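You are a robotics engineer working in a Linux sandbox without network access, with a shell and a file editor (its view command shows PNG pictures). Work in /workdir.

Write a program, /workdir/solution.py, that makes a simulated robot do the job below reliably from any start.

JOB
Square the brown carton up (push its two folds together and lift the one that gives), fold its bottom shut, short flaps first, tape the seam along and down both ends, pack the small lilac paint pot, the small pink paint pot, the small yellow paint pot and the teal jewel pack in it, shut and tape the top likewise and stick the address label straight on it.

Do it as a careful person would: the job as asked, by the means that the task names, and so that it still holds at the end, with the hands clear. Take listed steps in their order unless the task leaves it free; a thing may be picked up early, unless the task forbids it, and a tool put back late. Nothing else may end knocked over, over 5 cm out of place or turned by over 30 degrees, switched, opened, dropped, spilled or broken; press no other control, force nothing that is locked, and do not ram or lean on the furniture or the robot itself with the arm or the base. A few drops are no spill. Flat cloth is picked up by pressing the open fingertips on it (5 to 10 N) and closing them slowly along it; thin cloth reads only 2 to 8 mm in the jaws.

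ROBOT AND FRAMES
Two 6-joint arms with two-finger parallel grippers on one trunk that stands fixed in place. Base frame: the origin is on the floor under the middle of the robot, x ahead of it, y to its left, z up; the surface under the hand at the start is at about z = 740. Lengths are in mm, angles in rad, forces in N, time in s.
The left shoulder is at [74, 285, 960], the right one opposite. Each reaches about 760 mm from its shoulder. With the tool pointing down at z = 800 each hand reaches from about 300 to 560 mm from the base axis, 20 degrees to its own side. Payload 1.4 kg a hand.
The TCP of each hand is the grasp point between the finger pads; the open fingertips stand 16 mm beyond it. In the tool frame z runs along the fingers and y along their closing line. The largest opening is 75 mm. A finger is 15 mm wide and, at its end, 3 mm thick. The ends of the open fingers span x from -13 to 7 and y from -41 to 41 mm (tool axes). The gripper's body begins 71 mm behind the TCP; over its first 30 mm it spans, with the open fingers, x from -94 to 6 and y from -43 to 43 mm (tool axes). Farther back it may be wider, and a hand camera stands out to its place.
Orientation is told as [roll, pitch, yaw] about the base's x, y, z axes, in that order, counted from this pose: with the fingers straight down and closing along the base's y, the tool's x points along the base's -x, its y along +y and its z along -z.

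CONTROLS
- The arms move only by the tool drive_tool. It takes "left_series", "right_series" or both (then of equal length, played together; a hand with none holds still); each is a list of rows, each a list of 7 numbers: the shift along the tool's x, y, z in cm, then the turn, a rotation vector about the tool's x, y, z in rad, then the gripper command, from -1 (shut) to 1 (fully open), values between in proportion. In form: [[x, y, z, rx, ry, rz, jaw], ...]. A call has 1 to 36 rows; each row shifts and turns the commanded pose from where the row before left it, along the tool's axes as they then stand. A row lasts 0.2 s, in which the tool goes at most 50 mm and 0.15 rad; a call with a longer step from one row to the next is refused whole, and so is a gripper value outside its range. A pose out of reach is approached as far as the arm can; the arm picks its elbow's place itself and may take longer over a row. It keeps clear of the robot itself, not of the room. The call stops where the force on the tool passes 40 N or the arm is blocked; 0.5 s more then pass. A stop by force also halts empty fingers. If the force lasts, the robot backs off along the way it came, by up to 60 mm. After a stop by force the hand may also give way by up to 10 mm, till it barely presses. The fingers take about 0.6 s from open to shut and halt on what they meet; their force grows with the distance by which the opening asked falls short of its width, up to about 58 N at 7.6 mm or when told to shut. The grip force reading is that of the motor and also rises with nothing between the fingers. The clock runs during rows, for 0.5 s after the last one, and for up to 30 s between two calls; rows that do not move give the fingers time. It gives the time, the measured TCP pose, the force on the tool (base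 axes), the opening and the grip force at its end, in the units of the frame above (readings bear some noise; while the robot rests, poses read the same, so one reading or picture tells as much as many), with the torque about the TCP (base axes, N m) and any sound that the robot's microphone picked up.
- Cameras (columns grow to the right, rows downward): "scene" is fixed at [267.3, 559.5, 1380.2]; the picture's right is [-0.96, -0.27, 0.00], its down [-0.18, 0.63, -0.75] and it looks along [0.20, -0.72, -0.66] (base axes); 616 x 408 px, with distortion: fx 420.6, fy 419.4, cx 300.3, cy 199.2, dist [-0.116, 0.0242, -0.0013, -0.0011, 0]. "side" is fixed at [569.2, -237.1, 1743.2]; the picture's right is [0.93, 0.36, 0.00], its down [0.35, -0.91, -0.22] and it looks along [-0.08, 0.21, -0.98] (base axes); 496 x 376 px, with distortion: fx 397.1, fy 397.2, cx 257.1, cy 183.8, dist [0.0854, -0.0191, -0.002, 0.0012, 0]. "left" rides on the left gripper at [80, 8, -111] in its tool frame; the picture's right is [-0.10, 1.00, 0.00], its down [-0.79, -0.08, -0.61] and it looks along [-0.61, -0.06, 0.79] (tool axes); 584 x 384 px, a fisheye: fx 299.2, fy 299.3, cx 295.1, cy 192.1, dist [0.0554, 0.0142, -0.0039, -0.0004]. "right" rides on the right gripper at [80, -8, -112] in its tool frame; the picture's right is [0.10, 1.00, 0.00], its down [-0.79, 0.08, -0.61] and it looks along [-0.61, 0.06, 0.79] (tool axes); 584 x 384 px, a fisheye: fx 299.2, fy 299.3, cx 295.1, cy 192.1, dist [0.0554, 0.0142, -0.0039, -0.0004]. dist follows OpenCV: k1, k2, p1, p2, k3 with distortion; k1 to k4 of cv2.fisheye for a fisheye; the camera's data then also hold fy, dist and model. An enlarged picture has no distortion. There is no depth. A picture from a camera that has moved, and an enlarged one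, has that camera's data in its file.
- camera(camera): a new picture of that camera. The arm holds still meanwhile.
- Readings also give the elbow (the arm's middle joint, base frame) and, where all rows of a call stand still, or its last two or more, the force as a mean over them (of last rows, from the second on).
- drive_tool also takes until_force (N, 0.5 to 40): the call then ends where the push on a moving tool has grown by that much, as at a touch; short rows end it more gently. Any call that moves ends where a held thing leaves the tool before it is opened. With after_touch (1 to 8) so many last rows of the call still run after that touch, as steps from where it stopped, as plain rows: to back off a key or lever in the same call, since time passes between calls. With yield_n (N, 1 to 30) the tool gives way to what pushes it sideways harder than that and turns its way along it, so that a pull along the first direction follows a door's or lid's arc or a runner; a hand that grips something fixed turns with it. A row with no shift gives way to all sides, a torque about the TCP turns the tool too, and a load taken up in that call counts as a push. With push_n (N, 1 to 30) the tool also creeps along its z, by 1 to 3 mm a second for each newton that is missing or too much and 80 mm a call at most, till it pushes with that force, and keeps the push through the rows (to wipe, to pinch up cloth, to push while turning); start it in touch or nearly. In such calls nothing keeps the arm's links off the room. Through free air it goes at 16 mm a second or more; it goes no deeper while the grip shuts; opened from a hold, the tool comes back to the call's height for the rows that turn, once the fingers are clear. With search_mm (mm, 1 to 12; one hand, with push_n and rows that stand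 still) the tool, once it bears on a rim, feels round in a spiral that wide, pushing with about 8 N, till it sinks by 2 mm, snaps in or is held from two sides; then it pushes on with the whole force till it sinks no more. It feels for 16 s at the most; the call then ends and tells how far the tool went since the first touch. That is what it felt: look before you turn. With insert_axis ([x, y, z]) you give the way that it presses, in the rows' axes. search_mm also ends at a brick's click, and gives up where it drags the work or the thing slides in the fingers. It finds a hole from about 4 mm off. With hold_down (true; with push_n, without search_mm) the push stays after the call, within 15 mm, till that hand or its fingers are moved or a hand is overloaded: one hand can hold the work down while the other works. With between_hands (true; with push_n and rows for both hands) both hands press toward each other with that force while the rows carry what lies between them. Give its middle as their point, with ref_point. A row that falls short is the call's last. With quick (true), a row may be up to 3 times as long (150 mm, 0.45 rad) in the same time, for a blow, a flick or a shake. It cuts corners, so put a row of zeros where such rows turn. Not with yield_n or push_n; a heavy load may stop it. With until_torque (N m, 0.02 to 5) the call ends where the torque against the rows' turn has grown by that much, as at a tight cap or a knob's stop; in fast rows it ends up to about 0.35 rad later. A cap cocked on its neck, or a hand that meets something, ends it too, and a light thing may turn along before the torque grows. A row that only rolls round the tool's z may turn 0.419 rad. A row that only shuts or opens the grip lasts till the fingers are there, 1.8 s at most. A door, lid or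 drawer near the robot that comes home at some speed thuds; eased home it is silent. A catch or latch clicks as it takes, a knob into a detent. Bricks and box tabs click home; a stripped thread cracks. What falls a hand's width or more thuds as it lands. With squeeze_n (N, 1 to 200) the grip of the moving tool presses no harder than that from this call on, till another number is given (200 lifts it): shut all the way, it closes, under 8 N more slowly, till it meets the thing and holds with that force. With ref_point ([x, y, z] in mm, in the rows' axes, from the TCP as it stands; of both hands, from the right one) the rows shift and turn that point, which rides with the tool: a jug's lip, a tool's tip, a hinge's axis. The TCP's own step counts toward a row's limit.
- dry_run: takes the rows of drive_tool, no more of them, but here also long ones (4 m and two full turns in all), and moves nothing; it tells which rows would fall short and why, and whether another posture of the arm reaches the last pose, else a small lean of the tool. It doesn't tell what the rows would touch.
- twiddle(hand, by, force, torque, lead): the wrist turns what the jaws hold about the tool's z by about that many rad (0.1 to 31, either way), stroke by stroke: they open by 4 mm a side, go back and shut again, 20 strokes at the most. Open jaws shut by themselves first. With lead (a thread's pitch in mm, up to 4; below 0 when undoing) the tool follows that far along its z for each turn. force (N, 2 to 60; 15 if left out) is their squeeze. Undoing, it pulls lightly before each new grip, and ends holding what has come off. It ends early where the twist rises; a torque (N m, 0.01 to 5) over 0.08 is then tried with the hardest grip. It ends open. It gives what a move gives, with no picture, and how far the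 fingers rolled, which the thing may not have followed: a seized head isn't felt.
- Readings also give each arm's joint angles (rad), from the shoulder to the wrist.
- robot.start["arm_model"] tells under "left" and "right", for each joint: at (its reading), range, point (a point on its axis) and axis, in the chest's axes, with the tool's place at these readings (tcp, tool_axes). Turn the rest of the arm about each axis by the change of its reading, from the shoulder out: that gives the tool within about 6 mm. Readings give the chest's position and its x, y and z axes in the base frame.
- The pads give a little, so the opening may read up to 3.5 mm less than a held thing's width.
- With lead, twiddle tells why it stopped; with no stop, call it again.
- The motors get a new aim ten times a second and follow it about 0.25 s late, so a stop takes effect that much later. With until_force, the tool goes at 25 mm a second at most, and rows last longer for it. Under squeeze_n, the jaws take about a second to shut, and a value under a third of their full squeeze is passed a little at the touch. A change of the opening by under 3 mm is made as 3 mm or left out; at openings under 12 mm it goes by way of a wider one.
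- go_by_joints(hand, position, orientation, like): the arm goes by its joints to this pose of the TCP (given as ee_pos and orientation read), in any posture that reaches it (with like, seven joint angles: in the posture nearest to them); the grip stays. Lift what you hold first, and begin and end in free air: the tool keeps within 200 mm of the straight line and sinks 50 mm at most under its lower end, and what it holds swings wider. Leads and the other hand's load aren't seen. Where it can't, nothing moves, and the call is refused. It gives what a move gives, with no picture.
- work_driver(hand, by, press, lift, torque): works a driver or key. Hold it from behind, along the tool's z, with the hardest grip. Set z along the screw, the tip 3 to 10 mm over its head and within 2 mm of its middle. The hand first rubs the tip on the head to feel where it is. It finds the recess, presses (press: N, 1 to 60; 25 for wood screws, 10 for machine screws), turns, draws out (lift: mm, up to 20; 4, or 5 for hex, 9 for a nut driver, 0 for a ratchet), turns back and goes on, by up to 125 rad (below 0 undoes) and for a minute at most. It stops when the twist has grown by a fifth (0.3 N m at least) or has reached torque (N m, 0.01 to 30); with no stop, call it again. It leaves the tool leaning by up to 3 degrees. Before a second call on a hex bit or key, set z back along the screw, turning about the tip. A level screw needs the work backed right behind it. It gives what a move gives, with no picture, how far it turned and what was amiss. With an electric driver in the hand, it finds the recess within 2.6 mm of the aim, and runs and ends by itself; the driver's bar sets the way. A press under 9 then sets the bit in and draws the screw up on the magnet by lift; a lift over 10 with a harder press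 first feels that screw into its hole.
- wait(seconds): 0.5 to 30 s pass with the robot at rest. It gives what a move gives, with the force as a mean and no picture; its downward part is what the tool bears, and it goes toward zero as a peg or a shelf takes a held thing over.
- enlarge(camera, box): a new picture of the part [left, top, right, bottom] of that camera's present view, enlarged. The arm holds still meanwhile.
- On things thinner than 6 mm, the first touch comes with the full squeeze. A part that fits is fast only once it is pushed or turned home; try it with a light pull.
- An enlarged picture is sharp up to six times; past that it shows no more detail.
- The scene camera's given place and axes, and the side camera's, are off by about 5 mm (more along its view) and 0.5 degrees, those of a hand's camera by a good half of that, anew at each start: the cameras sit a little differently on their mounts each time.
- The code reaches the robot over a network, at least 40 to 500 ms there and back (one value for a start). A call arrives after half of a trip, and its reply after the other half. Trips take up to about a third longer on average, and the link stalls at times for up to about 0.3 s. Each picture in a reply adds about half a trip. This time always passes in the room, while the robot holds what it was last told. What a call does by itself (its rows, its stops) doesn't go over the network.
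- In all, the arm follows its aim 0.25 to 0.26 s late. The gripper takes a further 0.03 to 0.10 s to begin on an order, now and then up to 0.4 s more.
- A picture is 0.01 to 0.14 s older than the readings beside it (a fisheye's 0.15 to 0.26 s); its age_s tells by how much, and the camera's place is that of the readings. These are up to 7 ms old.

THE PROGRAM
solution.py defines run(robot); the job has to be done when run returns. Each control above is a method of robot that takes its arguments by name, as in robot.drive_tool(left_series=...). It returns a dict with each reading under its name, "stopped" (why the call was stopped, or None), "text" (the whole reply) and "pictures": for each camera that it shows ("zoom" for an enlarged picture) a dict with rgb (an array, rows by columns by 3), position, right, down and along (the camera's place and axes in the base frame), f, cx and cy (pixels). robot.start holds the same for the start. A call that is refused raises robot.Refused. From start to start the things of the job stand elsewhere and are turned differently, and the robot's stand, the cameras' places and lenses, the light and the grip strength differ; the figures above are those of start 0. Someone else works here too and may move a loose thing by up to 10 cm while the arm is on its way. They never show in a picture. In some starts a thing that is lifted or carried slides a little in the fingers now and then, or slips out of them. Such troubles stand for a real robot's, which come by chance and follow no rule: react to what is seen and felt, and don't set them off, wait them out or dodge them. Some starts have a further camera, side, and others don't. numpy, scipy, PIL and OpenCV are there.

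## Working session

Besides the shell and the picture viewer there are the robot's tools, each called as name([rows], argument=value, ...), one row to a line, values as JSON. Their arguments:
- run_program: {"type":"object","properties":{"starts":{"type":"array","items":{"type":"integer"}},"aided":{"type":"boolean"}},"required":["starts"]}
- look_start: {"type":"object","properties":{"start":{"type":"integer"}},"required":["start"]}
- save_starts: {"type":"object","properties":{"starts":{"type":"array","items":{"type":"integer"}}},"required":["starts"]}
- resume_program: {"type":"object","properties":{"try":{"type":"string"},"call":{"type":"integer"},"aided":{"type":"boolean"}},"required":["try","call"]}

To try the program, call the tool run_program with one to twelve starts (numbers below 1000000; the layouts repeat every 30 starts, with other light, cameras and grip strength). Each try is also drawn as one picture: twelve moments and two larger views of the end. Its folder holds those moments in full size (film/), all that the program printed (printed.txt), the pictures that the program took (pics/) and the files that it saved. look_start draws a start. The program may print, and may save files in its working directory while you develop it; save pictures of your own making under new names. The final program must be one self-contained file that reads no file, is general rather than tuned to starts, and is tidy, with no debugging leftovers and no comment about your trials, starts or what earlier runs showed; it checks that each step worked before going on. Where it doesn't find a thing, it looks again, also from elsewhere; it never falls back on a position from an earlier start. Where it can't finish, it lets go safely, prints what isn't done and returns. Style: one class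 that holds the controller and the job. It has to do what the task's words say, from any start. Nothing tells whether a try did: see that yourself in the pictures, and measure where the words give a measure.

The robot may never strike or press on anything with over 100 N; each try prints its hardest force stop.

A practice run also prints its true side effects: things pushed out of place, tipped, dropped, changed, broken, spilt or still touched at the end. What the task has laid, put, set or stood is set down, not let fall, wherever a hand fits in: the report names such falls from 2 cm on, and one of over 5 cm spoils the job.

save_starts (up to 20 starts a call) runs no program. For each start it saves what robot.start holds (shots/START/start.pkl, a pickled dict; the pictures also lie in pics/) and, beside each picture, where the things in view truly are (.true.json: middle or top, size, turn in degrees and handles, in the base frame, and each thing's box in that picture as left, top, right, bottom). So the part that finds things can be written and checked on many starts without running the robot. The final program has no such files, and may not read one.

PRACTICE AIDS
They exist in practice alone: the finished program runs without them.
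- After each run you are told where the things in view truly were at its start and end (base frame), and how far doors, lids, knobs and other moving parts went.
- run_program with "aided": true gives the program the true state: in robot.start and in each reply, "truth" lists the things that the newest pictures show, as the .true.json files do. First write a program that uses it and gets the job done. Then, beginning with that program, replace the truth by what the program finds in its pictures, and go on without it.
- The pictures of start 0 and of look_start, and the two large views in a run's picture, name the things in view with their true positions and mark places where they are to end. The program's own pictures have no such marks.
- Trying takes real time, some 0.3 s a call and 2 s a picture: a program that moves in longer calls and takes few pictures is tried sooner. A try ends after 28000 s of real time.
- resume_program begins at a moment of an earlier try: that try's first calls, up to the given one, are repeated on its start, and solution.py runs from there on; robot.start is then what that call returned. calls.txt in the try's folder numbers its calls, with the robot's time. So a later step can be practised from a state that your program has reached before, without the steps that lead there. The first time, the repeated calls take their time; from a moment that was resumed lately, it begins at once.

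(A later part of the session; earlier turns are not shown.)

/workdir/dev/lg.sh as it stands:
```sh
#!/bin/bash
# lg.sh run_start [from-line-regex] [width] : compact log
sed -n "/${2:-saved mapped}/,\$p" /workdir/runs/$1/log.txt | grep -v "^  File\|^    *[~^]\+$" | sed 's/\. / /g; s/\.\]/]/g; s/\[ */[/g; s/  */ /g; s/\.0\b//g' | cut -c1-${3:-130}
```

run_program(starts=[24,7,4], aided=true)

```text
start 24: the program ran to its end; ended at 239 s after 104 calls; force stops 0; side effects: none; picture: runs/065_start24/film.png
truly, at the start (base frame, mm): brown carton middle [411.0, 33.0, 742.0], turned -72.0 degrees; small lilac paint pot middle [312.0, -321.0, 759.0], turned 157.0 degrees; brown carton inside top [368.0, 19.0, 818.0], turned -72.0 degrees; small pink paint pot middle [469.0, -315.0, 759.0], turned -79.0 degrees; small yellow paint pot middle [297.0, -185.0, 759.0], turned -104.0 degrees; teal jewel pack middle [377.0, -411.0, 753.0], turned 26.0 degrees; address label middle [601.0, -312.0, 815.0], turned -96.0 degrees; brown carton left bottom flap middle [319.0, 39.0, 748.0], turned to 0.0 degrees (shut 90.0, open 0.0); brown carton front bottom flap middle [326.0, 5.0, 742.0], turned to 0.0 degrees (shut 90.0, open 0.0); brown carton left wall middle [400.0, 66.0, 748.0], turned to 2.0 degrees (shut 90.0, open 0.0); brown carton back bottom flap middle [374.0, -138.0, 751.0], turned to 0.0 degrees (shut 90.0, open 0.0); brown carton right bottom flap middle [388.0, -170.0, 744.0], turned to -0.0 degrees (shut 90.0, open 0.0); brown carton back wall middle [458.0, -110.0, 751.0], turned to 178.0 degrees (shut 90.0, open 0.0); brown carton left top flap middle [480.0, 93.0, 748.0], turned to 0.0 degrees (shut 90.0, open 0.0); brown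 carton front top flap middle [495.0, 61.0, 742.0], turned to 0.0 degrees (shut 90.0, open 0.0); label feeder middle [627.0, -314.0, 777.0], turned -96.0 degrees
truly, at the end (base frame, mm): brown carton middle [452.0, 36.0, 866.0], turned -79.0 degrees; small lilac paint pot middle [312.0, -321.0, 759.0], turned 157.0 degrees; brown carton inside top [527.0, 50.0, 911.0], turned -79.0 degrees; small pink paint pot middle [469.0, -315.0, 759.0], turned -79.0 degrees; small yellow paint pot middle [297.0, -185.0, 759.0], turned -104.0 degrees; teal jewel pack middle [377.0, -411.0, 753.0], turned 26.0 degrees; address label middle [601.0, -312.0, 815.0], turned -96.0 degrees; brown carton front bottom flap middle [453.0, 36.0, 955.0], turned to 0.7 degrees (shut 90.0, open 0.0); brown carton left bottom flap middle [507.0, 153.0, 951.0], turned to -0.1 degrees (shut 90.0, open 0.0); brown carton right bottom flap middle [550.0, -66.0, 951.0], turned to 0.0 degrees (shut 90.0, open 0.0); brown carton left wall middle [507.0, 153.0, 866.0], turned to 84.6 degrees (shut 90.0, open 0.0); brown carton right wall middle [550.0, -66.0, 866.0], turned to 84.6 degrees (shut 90.0, open 0.0); brown carton back bottom flap middle [605.0, 51.0, 955.0], turned to 0.0 degrees (shut 90.0, open 0.0); brown carton front top flap middle [453.0, 36.0, 778.0], turned to 1.1 degrees (shut 90.0, open 0.0); brown carton left top flap middle [507.0, 153.0, 782.0], turned to 0.6 degrees (shut 90.0, open 0.0); brown carton back wall middle [605.0, 51.0, 866.0], turned to 95.4 degrees (shut 90.0, open 0.0)
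truly, parts that move: brown carton left bottom flap turns from 90 (shut) to 0 (open) degrees: 0 at the start, -0.1 to 0 on the way, -0.1 at the end; brown carton front bottom flap turns from 90 (shut) to 0 (open) degrees: 0 at the start, 0 to 0.7 on the way, 0.7 at the end; brown carton left wall turns from 90 (shut) to 0 (open) degrees: 2 at the start, 2 to 135 on the way, 84.6 at the end; brown carton back bottom flap turns from 90 (shut) to 0 (open) degrees: 0 at the start, 0 to 0.1 on the way, 0 at the end; brown carton right bottom flap turns from 90 (shut) to 0 (open) degrees: -0 at the start, -0 to -0 on the way, 0 at the end; brown carton back wall turns from 90 (shut) to 0 (open) degrees: 178 at the start, 45 to 178 on the way, 95.4 at the end; brown carton left top flap turns from 90 (shut) to 0 (open) degrees: 0 at the start, 0 to 8.6 on the way, 0.6 at the end; brown carton front top flap turns from 90 (shut) to 0 (open) degrees: 0 at the start, 0 to 2.7 on the way, 1.1 at the end
saved mapped 30
saved erect 104

start 7: the program ran to its end; ended at 289 s after 124 calls; force stops 1, the hardest at 40 N; side effects: none; picture: runs/065_start7/film.png
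truly, at the start (base frame, mm): brown carton middle [493.0, 55.0, 742.0], turned -90.0 degrees; small lilac paint pot middle [399.0, -348.0, 759.0], turned 105.0 degrees; brown carton inside top [448.0, 55.0, 818.0], turned -90.0 degrees; small pink paint pot middle [651.0, -298.0, 759.0], turned -106.0 degrees; small yellow paint pot middle [521.0, -483.0, 759.0], turned -19.0 degrees; teal jewel pack middle [347.0, -464.0, 753.0], turned 157.0 degrees; address label middle [510.0, -283.0, 815.0], turned -84.0 degrees; brown carton front bottom flap middle [404.0, 55.0, 742.0], turned to 0.0 degrees (shut 90.0, open 0.0); brown carton back bottom flap middle [404.0, -95.0, 751.0], turned to 0.0 degrees (shut 90.0, open 0.0); brown carton left bottom flap middle [408.0, 90.0, 748.0], turned to 0.0 degrees (shut 90.0, open 0.0); brown carton left wall middle [493.0, 90.0, 748.0], turned to 2.0 degrees (shut 90.0, open 0.0); brown carton back wall middle [493.0, -95.0, 751.0], turned to 178.0 degrees (shut 90.0, open 0.0); label feeder middle [536.0, -280.0, 777.0], turned -84.0 degrees; brown carton left top flap middle [578.0, 90.0, 748.0], turned to 0.0 degrees (shut 90.0, open 0.0); brown carton front top flap middle [582.0, 55.0, 742.0], turned to 0.0 degrees (shut 90.0, open 0.0); brown carton back top flap middle [582.0, -95.0, 751.0], turned to 0.0 degrees (shut 90.0, open 0.0)
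truly, at the end (base frame, mm): brown carton middle [427.0, 64.0, 866.0], turned -83.0 degrees; small lilac paint pot middle [399.0, -348.0, 759.0], turned 105.0 degrees; brown carton inside top [503.0, 74.0, 911.0], turned -83.0 degrees; small pink paint pot middle [651.0, -298.0, 759.0], turned -106.0 degrees; small yellow paint pot middle [521.0, -483.0, 759.0], turned -19.0 degrees; teal jewel pack middle [347.0, -464.0, 753.0], turned 157.0 degrees; address label middle [510.0, -283.0, 815.0], turned -84.0 degrees; brown carton front bottom flap middle [427.0, 64.0, 955.0], turned to 0.2 degrees (shut 90.0, open 0.0); brown carton right bottom flap middle [518.0, -47.0, 951.0], turned to 0.0 degrees (shut 90.0, open 0.0); brown carton left bottom flap middle [489.0, 175.0, 951.0], turned to -0.1 degrees (shut 90.0, open 0.0); brown carton left wall middle [489.0, 175.0, 866.0], turned to 82.2 degrees (shut 90.0, open 0.0); brown carton right wall middle [518.0, -47.0, 866.0], turned to 82.2 degrees (shut 90.0, open 0.0); brown carton front top flap middle [428.0, 64.0, 778.0], turned to 1.1 degrees (shut 90.0, open 0.0); brown carton back bottom flap middle [580.0, 64.0, 955.0], turned to 0.1 degrees (shut 90.0, open 0.0); brown carton left top flap middle [489.0, 175.0, 782.0], turned to -0.1 degrees (shut 90.0, open 0.0); brown carton right top flap middle [518.0, -47.0, 782.0], turned to 0.0 degrees (shut 90.0, open 0.0)
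truly, parts that move: brown carton front bottom flap turns from 90 (shut) to 0 (open) degrees: 0 at the start, 0 to 0.2 on the way, 0.2 at the end; brown carton back bottom flap turns from 90 (shut) to 0 (open) degrees: 0 at the start, 0 to 0.1 on the way, 0.1 at the end; brown carton left bottom flap turns from 90 (shut) to 0 (open) degrees: 0 at the start, -0.1 to 0 on the way, -0.1 at the end; brown carton left wall turns from 90 (shut) to 0 (open) degrees: 2 at the start, 2 to 135 on the way, 82.2 at the end; brown carton back wall turns from 90 (shut) to 0 (open) degrees: 178 at the start, 45 to 178 on the way, 97.7 at the end; brown carton left top flap turns from 90 (shut) to 0 (open) degrees: 0 at the start, -0.1 to 0 on the way, -0.1 at the end; brown carton front top flap turns from 90 (shut) to 0 (open) degrees: 0 at the start, 0 to 3.4 on the way, 1.1 at the end; brown carton back top flap turns from 90 (shut) to 0 (open) degrees: 0 at the start, 0 to 0.1 on the way, 0.1 at the end
saved mapped 30
saved erect 124

start 4: the program ran to its end; ended at 305 s after 170 calls; force stops 0; side effects: none; picture: runs/065_start4/film.png
truly, at the start (base frame, mm): brown carton middle [438.0, 133.0, 742.0], turned -25.0 degrees; small lilac paint pot middle [756.0, -102.0, 759.0], turned -118.0 degrees; brown carton inside top [419.0, 93.0, 818.0], turned -25.0 degrees; small pink paint pot middle [520.0, -124.0, 759.0], turned -40.0 degrees; small yellow paint pot middle [607.0, -240.0, 759.0], turned 138.0 degrees; teal jewel pack middle [704.0, -155.0, 753.0], turned 127.0 degrees; address label middle [768.0, 24.0, 815.0], turned -61.0 degrees; brown carton left bottom flap middle [370.0, 71.0, 748.0], turned to 0.0 degrees (shut 90.0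, open 0.0); brown carton front bottom flap middle [400.0, 53.0, 742.0], turned to 0.0 degrees (shut 90.0, open 0.0); brown carton left wall middle [406.0, 148.0, 748.0], turned to 2.0 degrees (shut 90.0, open 0.0); brown carton left top flap middle [442.0, 225.0, 748.0], turned to 0.0 degrees (shut 90.0, open 0.0); brown carton front top flap middle [476.0, 213.0, 742.0], turned to 0.0 degrees (shut 90.0, open 0.0); brown carton back bottom flap middle [535.0, -11.0, 751.0], turned to 0.0 degrees (shut 90.0, open 0.0); brown carton back wall middle [573.0, 69.0, 751.0], turned to 178.0 degrees (shut 90.0, open 0.0); brown carton right bottom flap middle [569.0, -23.0, 744.0], turned to -0.0 degrees (shut 90.0, open 0.0); brown carton back top flap middle [611.0, 150.0, 751.0], turned to 0.0 degrees (shut 90.0, open 0.0)
truly, at the end (base frame, mm): brown carton middle [448.0, 11.0, 742.0], turned -62.0 degrees; small lilac paint pot middle [756.0, -102.0, 759.0], turned -118.0 degrees; small pink paint pot middle [538.0, -199.0, 759.0], turned -49.0 degrees; small yellow paint pot middle [607.0, -240.0, 759.0], turned 138.0 degrees; teal jewel pack middle [704.0, -155.0, 753.0], turned 127.0 degrees; address label middle [768.0, 24.0, 815.0], turned -61.0 degrees; brown carton back bottom flap middle [366.0, -25.0, 895.0], turned to 0.5 degrees (shut 90.0, open 0.0); brown carton left bottom flap middle [319.0, 73.0, 819.0], turned to -0.0 degrees (shut 90.0, open 0.0); brown carton back wall middle [445.0, 17.0, 895.0], turned to 87.5 degrees (shut 90.0, open 0.0); brown carton left wall middle [395.0, 113.0, 819.0], turned to 92.5 degrees (shut 90.0, open 0.0); brown carton right bottom flap middle [423.0, -125.0, 819.0], turned to -0.0 degrees (shut 90.0, open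 0.0); brown carton front bottom flap middle [370.0, -31.0, 742.0], turned to 0.3 degrees (shut 90.0, open 0.0); brown carton back top flap middle [524.0, 58.0, 895.0], turned to 0.1 degrees (shut 90.0, open 0.0); brown carton left top flap middle [470.0, 151.0, 819.0], turned to 1.2 degrees (shut 90.0, open 0.0); red tape gun middle [265.0, 382.0, 769.0], turned 52.0 degrees; brown carton right wall middle [499.0, -85.0, 819.0], turned to 92.5 degrees (shut 90.0, open 0.0)
truly, parts that move: brown carton left bottom flap turns from 90 (shut) to 0 (open) degrees: 0 at the start, 0 to 0 on the way, -0 at the end; brown carton front bottom flap turns from 90 (shut) to 0 (open) degrees: 0 at the start, 0 to 0.3 on the way, 0.3 at the end; brown carton left wall turns from 90 (shut) to 0 (open) degrees: 2 at the start, 2 to 135 on the way, 92.5 at the end; brown carton left top flap turns from 90 (shut) to 0 (open) degrees: 0 at the start, 0 to 1.2 on the way, 1.2 at the end; brown carton front top flap turns from 90 (shut) to 0 (open) degrees: 0 at the start, 0 to 0.9 on the way, 0.8 at the end; brown carton back bottom flap turns from 90 (shut) to 0 (open) degrees: 0 at the start, 0 to 0.5 on the way, 0.5 at the end; brown carton back wall turns from 90 (shut) to 0 (open) degrees: 178 at the start, 45 to 178 on the way, 87.5 at the end; brown carton right bottom flap turns from 90 (shut) to 0 (open) degrees: -0 at the start, -0.1 to -0 on the way, -0 at the end
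saved mapped 30
FAILED erect Trouble('the blank is not to be seen')
```

```bash
cd /workdir; for r in 24 7 4; do echo == $r; dev/lg.sh 065_start$r | grep -v "T: bw=178 lw=2 " | tail -62; done
```

```text
== 24
== saved mapped at call 30 t 45.2
#30 t45 > choose_station blank (400 30 95°) 70
 station (408 34 109°) 14
#30 t45 > open_blank 25
#36 saw blank (408 36 109°) [2] m0.94 err [-3.1 2.6] 0.8°
#37 leg 1 l err [-7 2 -3] F [1 2 2] w0 r err [-5 0 2] F [1 -0 2] w0 
#41 leg 2 l err [6 -3 4] F [-5 6 4] w0 r err [-2 -5 1] F [2 -6 5] w0 
#44 leg 3 l err [5 -3 2] F [-1 4 3] w0 r err [-3 2 6] F [-4 -7 3] w0 
#45 T: bw=110 lw=69 rw=69 ([371, 15, 819], -72) 0
#46 leg 4 l err [-2 1 -0] F [-1 1 -2] w0 r err [1 1 -4] F [-1 -0 -3] w0 
#47 T: bw=158 lw=21 rw=21 ([366, 30, 818], -72) 0
#47 t100 >> inspect blank
#53 saw blank (406 45 108°) [22] m0.91 err [-3.2 2 ] 0.3°
#53 T: bw=158 lw=21 ([366, 30, 818], -72) 0
#53 t106 > open_blank 85
#59 saw blank (407 45 108°) [22] m0.94 err [-1.9 1.9] -0.2°
#59 T: bw=158 lw=21 rw=21 ([366, 30, 818], -72) 0
#60 leg 1 l err [-5 -0 -2] F [0 2 1] w0 r err [-3 -2 3] F [0 -1 2] w50 
#61 T: bw=158 lw=21 rw=21 ([366, 30, 818], -72) 0
#64 leg 2 l err [3 2 2] F [-6 8 5] w0 r err [-5 -0 -4] F [5 -4 3] w50 
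#65 T: bw=160 lw=19 rw=19 ([367, 28, 818], -73) 0
#67 leg 3 l err [3 1 2] F [-4 4 4] w0 r err [-7 -2 -1] F [-6 -7 4] w50 
#68 T: lt=8 bw=68 lw=111 rw=111 ([369, 25, 819], -76) 0
#69 leg 4 l err [1 2 -5] F [-0 1 -4] w0 r err [-9 -6 -20] F [-1 0 5] w50 
#70 T: bw=53 lw=126 rw=126 ([374, -6, 818], -78) 0
#71 leg 5 r err [-2 -19 -4] F [4 -3 14] w50 
#72 T: bw=45 lw=135 rw=135 ([373, 5, 818], -77) 0
#75 leg 6 r err [-0 -0 -7] F [-1 1 -3] w50 
#76 T: bw=50 lw=129 rw=129 ([373, 8, 818], -77) 0
#76 t201 >> inspect blank
#82 saw blank (413 25 102°) [92] m0.89 err [-0.4 4.3] -0.2°
#82 T: None 0
#82 t207 > tip_up
#88 saw blank (411 27 102°) [92] m0.87
#88 T: None None
#89 leg 1 l err [-2 -1 -1] F [-2 2 3] w0 r err [-6 -2 1] F [-0 -1 2] w0 
#90 T: None None
#93 leg 2 l err [1 2 0] F [-5 9 5] w0 r err [-5 -2 -4] F [1 -7 3] w0 
#94 T: None None
#95 leg 3 l err [2 1 -1] F [-0 5 3] w0 r err [-2 -1 -1] F [0 -4 3] w0 
#96 T: bw=95 lw=84 rw=84 ([424, 30, 927], -78) 66
#97 leg 4 l err [4 -1 -1] F [-0 -2 -2] w0 r err [4 -3 -2] F [0 1 -3] w0 
#98 T: lw=84 rw=84 ([527, 50, 911], -79) 90
#98 t232 >> inspect carton
#104 saw carton (527 46 101°) [917 96 -1 -1 1 -1] m0.88 err [0.2 -3.9] 0.5°
#104 T: bw=95 lw=84 rw=84 ([527, 50, 911], -79) 90
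== saved erect at call 104 t 238.8
== 7
== saved mapped at call 30 t 50.4
#30 t50 > choose_station blank (400 30 95°) 70
 station (375 56 95°) 14
#30 t50 > slide_blank (375 56 95°)
#36 saw blank (485 60 90°) [2] m0.91 err [-8.1 5.4] 0.1°
#37 leg 1 l err [-7 -4 -3] F [-0 -0 1] w0 r err [-4 -1 -3] F [2 -0 2] w0 
#39 leg 2 l err [-6 -1 1] F [-2 -0 8] w0 r err [-7 -0 4] F [-4 -2 11] w0 
#41 leg 3 l err [-1 -1 1] F [5 -1 5] w0 r err [7 2 5] F [5 2 6] w0 
#43 leg 4 l err [2 -2 -4] F [1 -0 -3] w0 r err [2 -1 -1] F [-1 -1 -2] w0 
#44 t99 >> inspect blank
#50 saw blank (387 59 95°) [2] m0.93 err [-7.1 3.9] 0.4°
#50 t104 > choose_station blank (400 30 95°) 110
 station (387 59 95°) 10
#50 t104 > open_blank 25
#56 saw blank (387 60 95°) [2] m0.91 err [-6.8 4.8] 0.2°
#57 leg 1 l err [-6 -0 -3] F [1 0 3] w0 r err [-4 -2 0] F [-0 -0 3] w0 
#61 leg 2 l err [0 -3 -0] F [-6 10 12] w0 r err [3 0 3] F [-3 -7 3] w0 
#64 leg 3 l err [-1 -2 0] F [2 3 3] w0 r err [2 8 7] F [-5 -8 4] w0 
#65 T: bw=110 lw=69 rw=69 ([349, 51, 819], -85) 0
#66 leg 4 l err [-2 -0 -1] F [0 1 -3] w0 r err [1 3 -2] F [-1 1 -2] w0 
#67 T: bw=157 lw=22 rw=22 ([344, 64, 818], -86) 0
#67 t134 >> inspect blank
#73 saw blank (381 71 94°) [22] m0.87 err [-7.6 3.6] -0.1°
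#73 T: bw=157 lw=22 rw=22 ([344, 64, 818], -86) 0
#73 t141 > open_blank 85
#79 saw blank (382 70 94°) [22] m0.90 err [-7.5 2.8] -0.2°
#79 T: bw=157 lw=22 rw=22 ([344, 64, 818], -86) 0
#80 leg 1 l err [-11 1 -5] F [0 2 2] w0 r err [-5 -3 -0] F [1 -1 2] w50 
#81 T: bw=157 lw=22 rw=22 ([344, 64, 818], -86) 0
#84 note: 'stopped in row 8 (left hand): the force on the tool passed its limit at 40 N (the readings are from after the stop); th
#84 leg 2 l err [0 0 0] F [1 -0 -1] w0 r err [0 0 0] F [-0 -0 0] w50 stopped in row 8 (left hand): the force on the tool passed it
#85 T: bw=158 lw=21 rw=21 ([348, 58, 818], -87) 0
#87 leg 3 l err [-7 -0 -0] F [2 1 4] w0 r err [-4 2 -2] F [-3 -6 2] w50 
#88 T: bw=63 lw=116 rw=116 ([346, 49, 822], -85) 2
#89 leg 4 l err [3 0 2] F [0 1 -2] w0 r err [-8 -5 -19] F [1 1 4] w50 
#90 T: bw=52 lw=127 rw=127 ([346, 20, 818], -86) 0
#91 leg 5 r err [-11 -13 -3] F [-5 -7 9] w50 
#92 T: bw=45 lw=135 rw=135 ([340, 41, 818], -87) 0
#95 leg 6 r err [-1 2 -2] F [-0 1 -3] w50 
#96 T: bw=51 lw=128 rw=128 ([341, 44, 819], -87) 0
#96 t241 >> inspect blank
#102 saw blank (386 56 97°) [93] m0.86 err [-6.3 4.6] 0.3°
#102 T: None 0
#102 t248 > tip_up
#108 saw blank (385 55 97°) [93] m0.87
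#108 T: None None
#109 leg 1 l err [-12 3 -5] F [1 1 3] w0 r err [-10 4 1] F [-0 -1 2] w0 
#110 T: None None
#113 leg 2 l err [0 2 0] F [-1 6 4] w0 r err [-4 1 -2] F [-1 -6 1] w0 
#114 T: None None
#115 leg 3 l err [-1 1 -2] F [-1 6 3] w0 r err [-3 1 1] F [1 -6 3] w0 
#116 T: bw=97 lw=82 rw=82 ([398, 59, 926], -82) 67
#117 leg 4 l err [-0 2 -2] F [1 -2 -3] w0 r err [-1 1 1] F [1 1 -3] w0 
#118 T: lw=82 rw=82 ([503, 74, 911], -83) 90
#118 t278 >> inspect carton
#124 saw carton (497 70 98°) [917 98 -1 -1 0 -2] m0.91 err [-5.6 -4.4] 1°
#124 T: lw=82 rw=82 ([503, 74, 911], -83) 90
== saved erect at call 124 t 287.4
== 4
#56 leg 2 r err [-5 0 -2] F [8 1 6] w43 
#57 T: bw=178 ([419, 93, 818], -25) 0
#59 leg 3 r err [-1 0 -7] F [-1 0 -2] w58 
#60 T: bw=178 ([419, 93, 818], -25) 0
#60 t103 > slide_blank (400 120 118°)
#66 saw blank (435 134 154°) [1] m0.89 err [-3.4 0.6] -0.6°
#67 leg 1 l err [-5 -0 -2] F [0 -1 2] w0 r err [-6 2 -1] F [3 1 1] w0 
#69 leg 2 l err [-6 2 2] F [-1 -1 8] w0 r err [-8 -1 2] F [-4 -3 9] w0 
#71 leg 3 l err [-1 -2 2] F [3 -4 7] w0 r err [-0 2 3] F [3 2 4] w0 
#73 leg 4 l err [0 -0 -1] F [0 0 -2] w0 r err [1 1 -1] F [0 -1 -3] w0 
#74 t120 >> inspect blank
#80 saw blank (415 128 131°) [2] m0.96 err [-3.2 1.4] -0.6°
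#80 t125 > choose_station blank (400 120 118°) 110
 station (400 120 118°) 9
#80 t125 > slide_blank (400 120 118°)
#86 saw blank (417 126 132°) [1] m0.92 err [-0.9 -0.9] -0.4°
#87 leg 1 l err [-5 2 -3] F [0 1 1] w0 r err [-5 -3 -3] F [1 -0 1] w0 
#89 leg 2 l err [-6 2 2] F [0 -0 11] w0 r err [-6 -3 3] F [1 0 10] w0 
#91 leg 3 l err [-6 -1 2] F [3 -2 6] w0 r err [2 3 4] F [6 2 4] w0 
#93 leg 4 l err [2 -2 -1] F [-0 -0 -2] w0 r err [0 -0 -4] F [-1 -1 -3] w0 
#94 t143 >> inspect blank
#100 saw blank (404 120 121°) [2] m0.93 err [-3.5 0.4] 0.2°
#100 t148 > choose_station blank (400 120 118°) 160
 station (404 120 121°) 8
#100 t148 > open_blank 25
#106 saw blank (404 121 121°) [2] m0.90 err [-3.7 0.5] 0.4°
#107 leg 1 l err [-8 1 -2] F [0 1 2] w0 r err [-3 -2 3] F [0 -1 1] w0 
#111 leg 2 l err [-1 5 2] F [-8 9 9] w0 r err [-3 4 2] F [5 -3 3] w0 
#114 leg 3 l err [1 4 2] F [-3 6 8] w0 r err [-4 1 4] F [0 -7 4] w0 
#115 T: bw=114 lw=65 rw=65 ([368, 98, 820], -60) 1
#116 leg 4 l err [-2 1 0] F [-1 -0 -1] w0 r err [-2 2 -7] F [-0 -0 -2] w0 
#117 T: bw=159 lw=20 rw=20 ([356, 105, 818], -58) 0
#117 t175 >> inspect blank
#123 saw blank (391 129 122°) [20] m0.90 err [-2.6 0 ] 0.2°
#123 T: bw=159 lw=20 ([356, 105, 818], -58) 0
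#123 t181 > open_blank 85
#129 saw blank (389 128 122°) [20] m0.89 err [-4.8 -0.9] 0.4°
#129 T: bw=159 lw=20 rw=20 ([356, 105, 818], -58) 0
#130 leg 1 l err [-11 0 -3] F [0 1 2] w0 r err [-4 -1 3] F [1 0 0] w51 
#131 T: bw=159 lw=20 rw=20 ([356, 105, 818], -58) 0
#134 leg 2 l err [-7 9 2] F [-15 16 20] w0 r err [-14 8 -5] F [7 -1 1] w51 
#135 T: bw=162 lw=17 rw=17 ([349, 114, 818], -58) 0
#137 leg 3 l err [-1 6 3] F [-8 7 11] w0 r err [-15 9 -3] F [-2 -4 3] w49 
#138 T: bw=65 lw=114 rw=114 ([353, 110, 821], -60) 1
#139 note: None left hand out of reach, approached as far as the arm can: row 6 (row 6: the arm would meet the robot's body; short
#139 leg 4 l err [0 0 0] F [3 -1 -3] w0 r err [0 0 0] F [-1 1 8] w49 ended early
#140 T: bw=65 lw=115 rw=115 ([353, 109, 818], -60) 0
#141 leg 5 r err [-4 -33 -10] F [2 -9 24] w49 
#142 T: bw=45 lw=135 rw=135 ([364, 73, 818], -63) 0
#145 leg 6 r err [-12 -21 -36] F [-7 -3 -2] w49 
#146 T: bw=76 lw=103 rw=103 ([411, -10, 818], -62) 0
#146 t274 >> inspect blank

 try: getattr(s, name)(*a); s.depth = 0; s.save(name)
 if self.open_blank(*((breaking, 25) if opening < 13 else (squaring, 85))) < 13:
 try: r = f(s, *a, **k)
 return self.inspect('blank').shape[0]
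 try: r = f(s, *a, **k)
 return self.locate(name, hands)
 raise Trouble(f'the {name} is not to be seen')
<run_path>.Trouble: the blank is not to be seen
```

```bash
cd /workdir; grep -h "note:" runs/065_start4/log.txt | cut -c1-420; ls runs/065_start24/pics | tr '\n' ' ' | cut -c1-900; echo; sed -n '72,84p' runs/065_start24/calls.txt | cut -c1-150; cat dev/mont.py
```

```text
#139 note: None left hand out of reach, approached as far as the arm can: row 6 (row 6: the arm would meet the robot's body; short by 9.0 mm and 0.0 rad)
000_left.json 000_left.png 000_right.json 000_right.png 000_scene.json 000_scene.png 000_side.json 000_side.png 004_scene.json 004_scene.png 005_side.json 005_side.png 007_left.json 007_left.png 008_right.json 008_right.png 011_left.json 011_left.png 012_right.json 012_right.png 014_left.json 014_left.png 015_right.json 015_right.png 018_left.json 018_left.png 019_right.json 019_right.png 022_left.json 022_left.png 023_right.json 023_right.png 025_left.json 025_left.png 026_right.json 026_right.png 029_left.json 029_left.png 030_right.json 030_right.png 032_left.json 032_left.png 033_right.json 033_right.png 039_scene.json 039_scene.png 040_side.json 040_side.png 041_left.json 041_left.png 042_right.json 042_right.png 044_scene.json 044_scene.png 048_scene.json 048_scene.png 052_scene.json 052_scene.png 054_scene.json 054_scene.png 058_scene.json 058_scene.png 059_side.json 059_side.png 

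72 134.0 s camera
73 164.6 s wait
74 195.2 s wait
75 201.0 s drive_tool
76 201.0 s camera
77 204.3 s drive_tool
78 206.7 s drive_tool
79 206.8 s camera
80 206.9 s camera
81 207.0 s camera
82 207.1 s camera
83 212.2 s drive_tool
84 216.7 s drive_tool
import sys,glob
from PIL import Image, ImageDraw
# usage: mont.py out cols scale files...
out,cols,sc=sys.argv[1],int(sys.argv[2]),float(sys.argv[3]); fs=sys.argv[4:]
ims=[Image.open(f).convert('RGB') for f in fs]
w=int(max(i.width for i in ims)*sc);h=int(max(i.height for i in ims)*sc)
W=Image.new('RGB',(w*cols,h*((len(ims)+cols-1)//cols)))
for k,(f,i) in enumerate(zip(fs,ims)):
    i=i.resize((int(i.width*sc),int(i.height*sc)),Image.LANCZOS); ImageDraw.Draw(i).text((3,3),f.split('/')[-1][:-4],fill=(255,255,0))
    W.paste(i,((k%cols)*w,(k//cols)*h))
W.save('/workdir/v/'+out+'.png')
```

```bash
cd /workdir; ls; ls src x dev; wc -l src/*.py
```

```text
__pycache__
build.sh
dev
log.txt
pics
runs
shots
solution.py
src
start0
v
x
dev:
S.py
__pycache__
box.py
cal0.py
cal1.py
cal2.py
cal3.py
cal4.py
cal5.py
cal6.py
col.py
counter
ctl.py
ed.py
gun.py
kin_fit.py
last.sh
lay.py
lg.sh
lib.py
mock.py
mont.py
plot.py
remap.py
see1.py
see2.py
see3.py
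summ.py
t.py
t1.py
t2.py
t3.py
t4.py
tail.py
top.py

src:
a_math.py
b_const.py
b_see.py
c_motion.py
d_calib.py
e_find.py
f_plan.py
g_goods.py
h_erect.py

x:
cal.py
e1.py
flip1.py
flip2.py
flip3.py
gun1.py
gun2.py
gun3.py
gun4.py
gunlib.py
lab0.py
lab1.py
lab2.py
long.py
long2.py
probe.py
tape1.py
tape2.py
tape3.py
  260 src/a_math.py
   60 src/b_const.py
  274 src/b_see.py
  243 src/c_motion.py
  190 src/d_calib.py
  119 src/e_find.py
   97 src/f_plan.py
  136 src/g_goods.py
  130 src/h_erect.py
 1509 total
```

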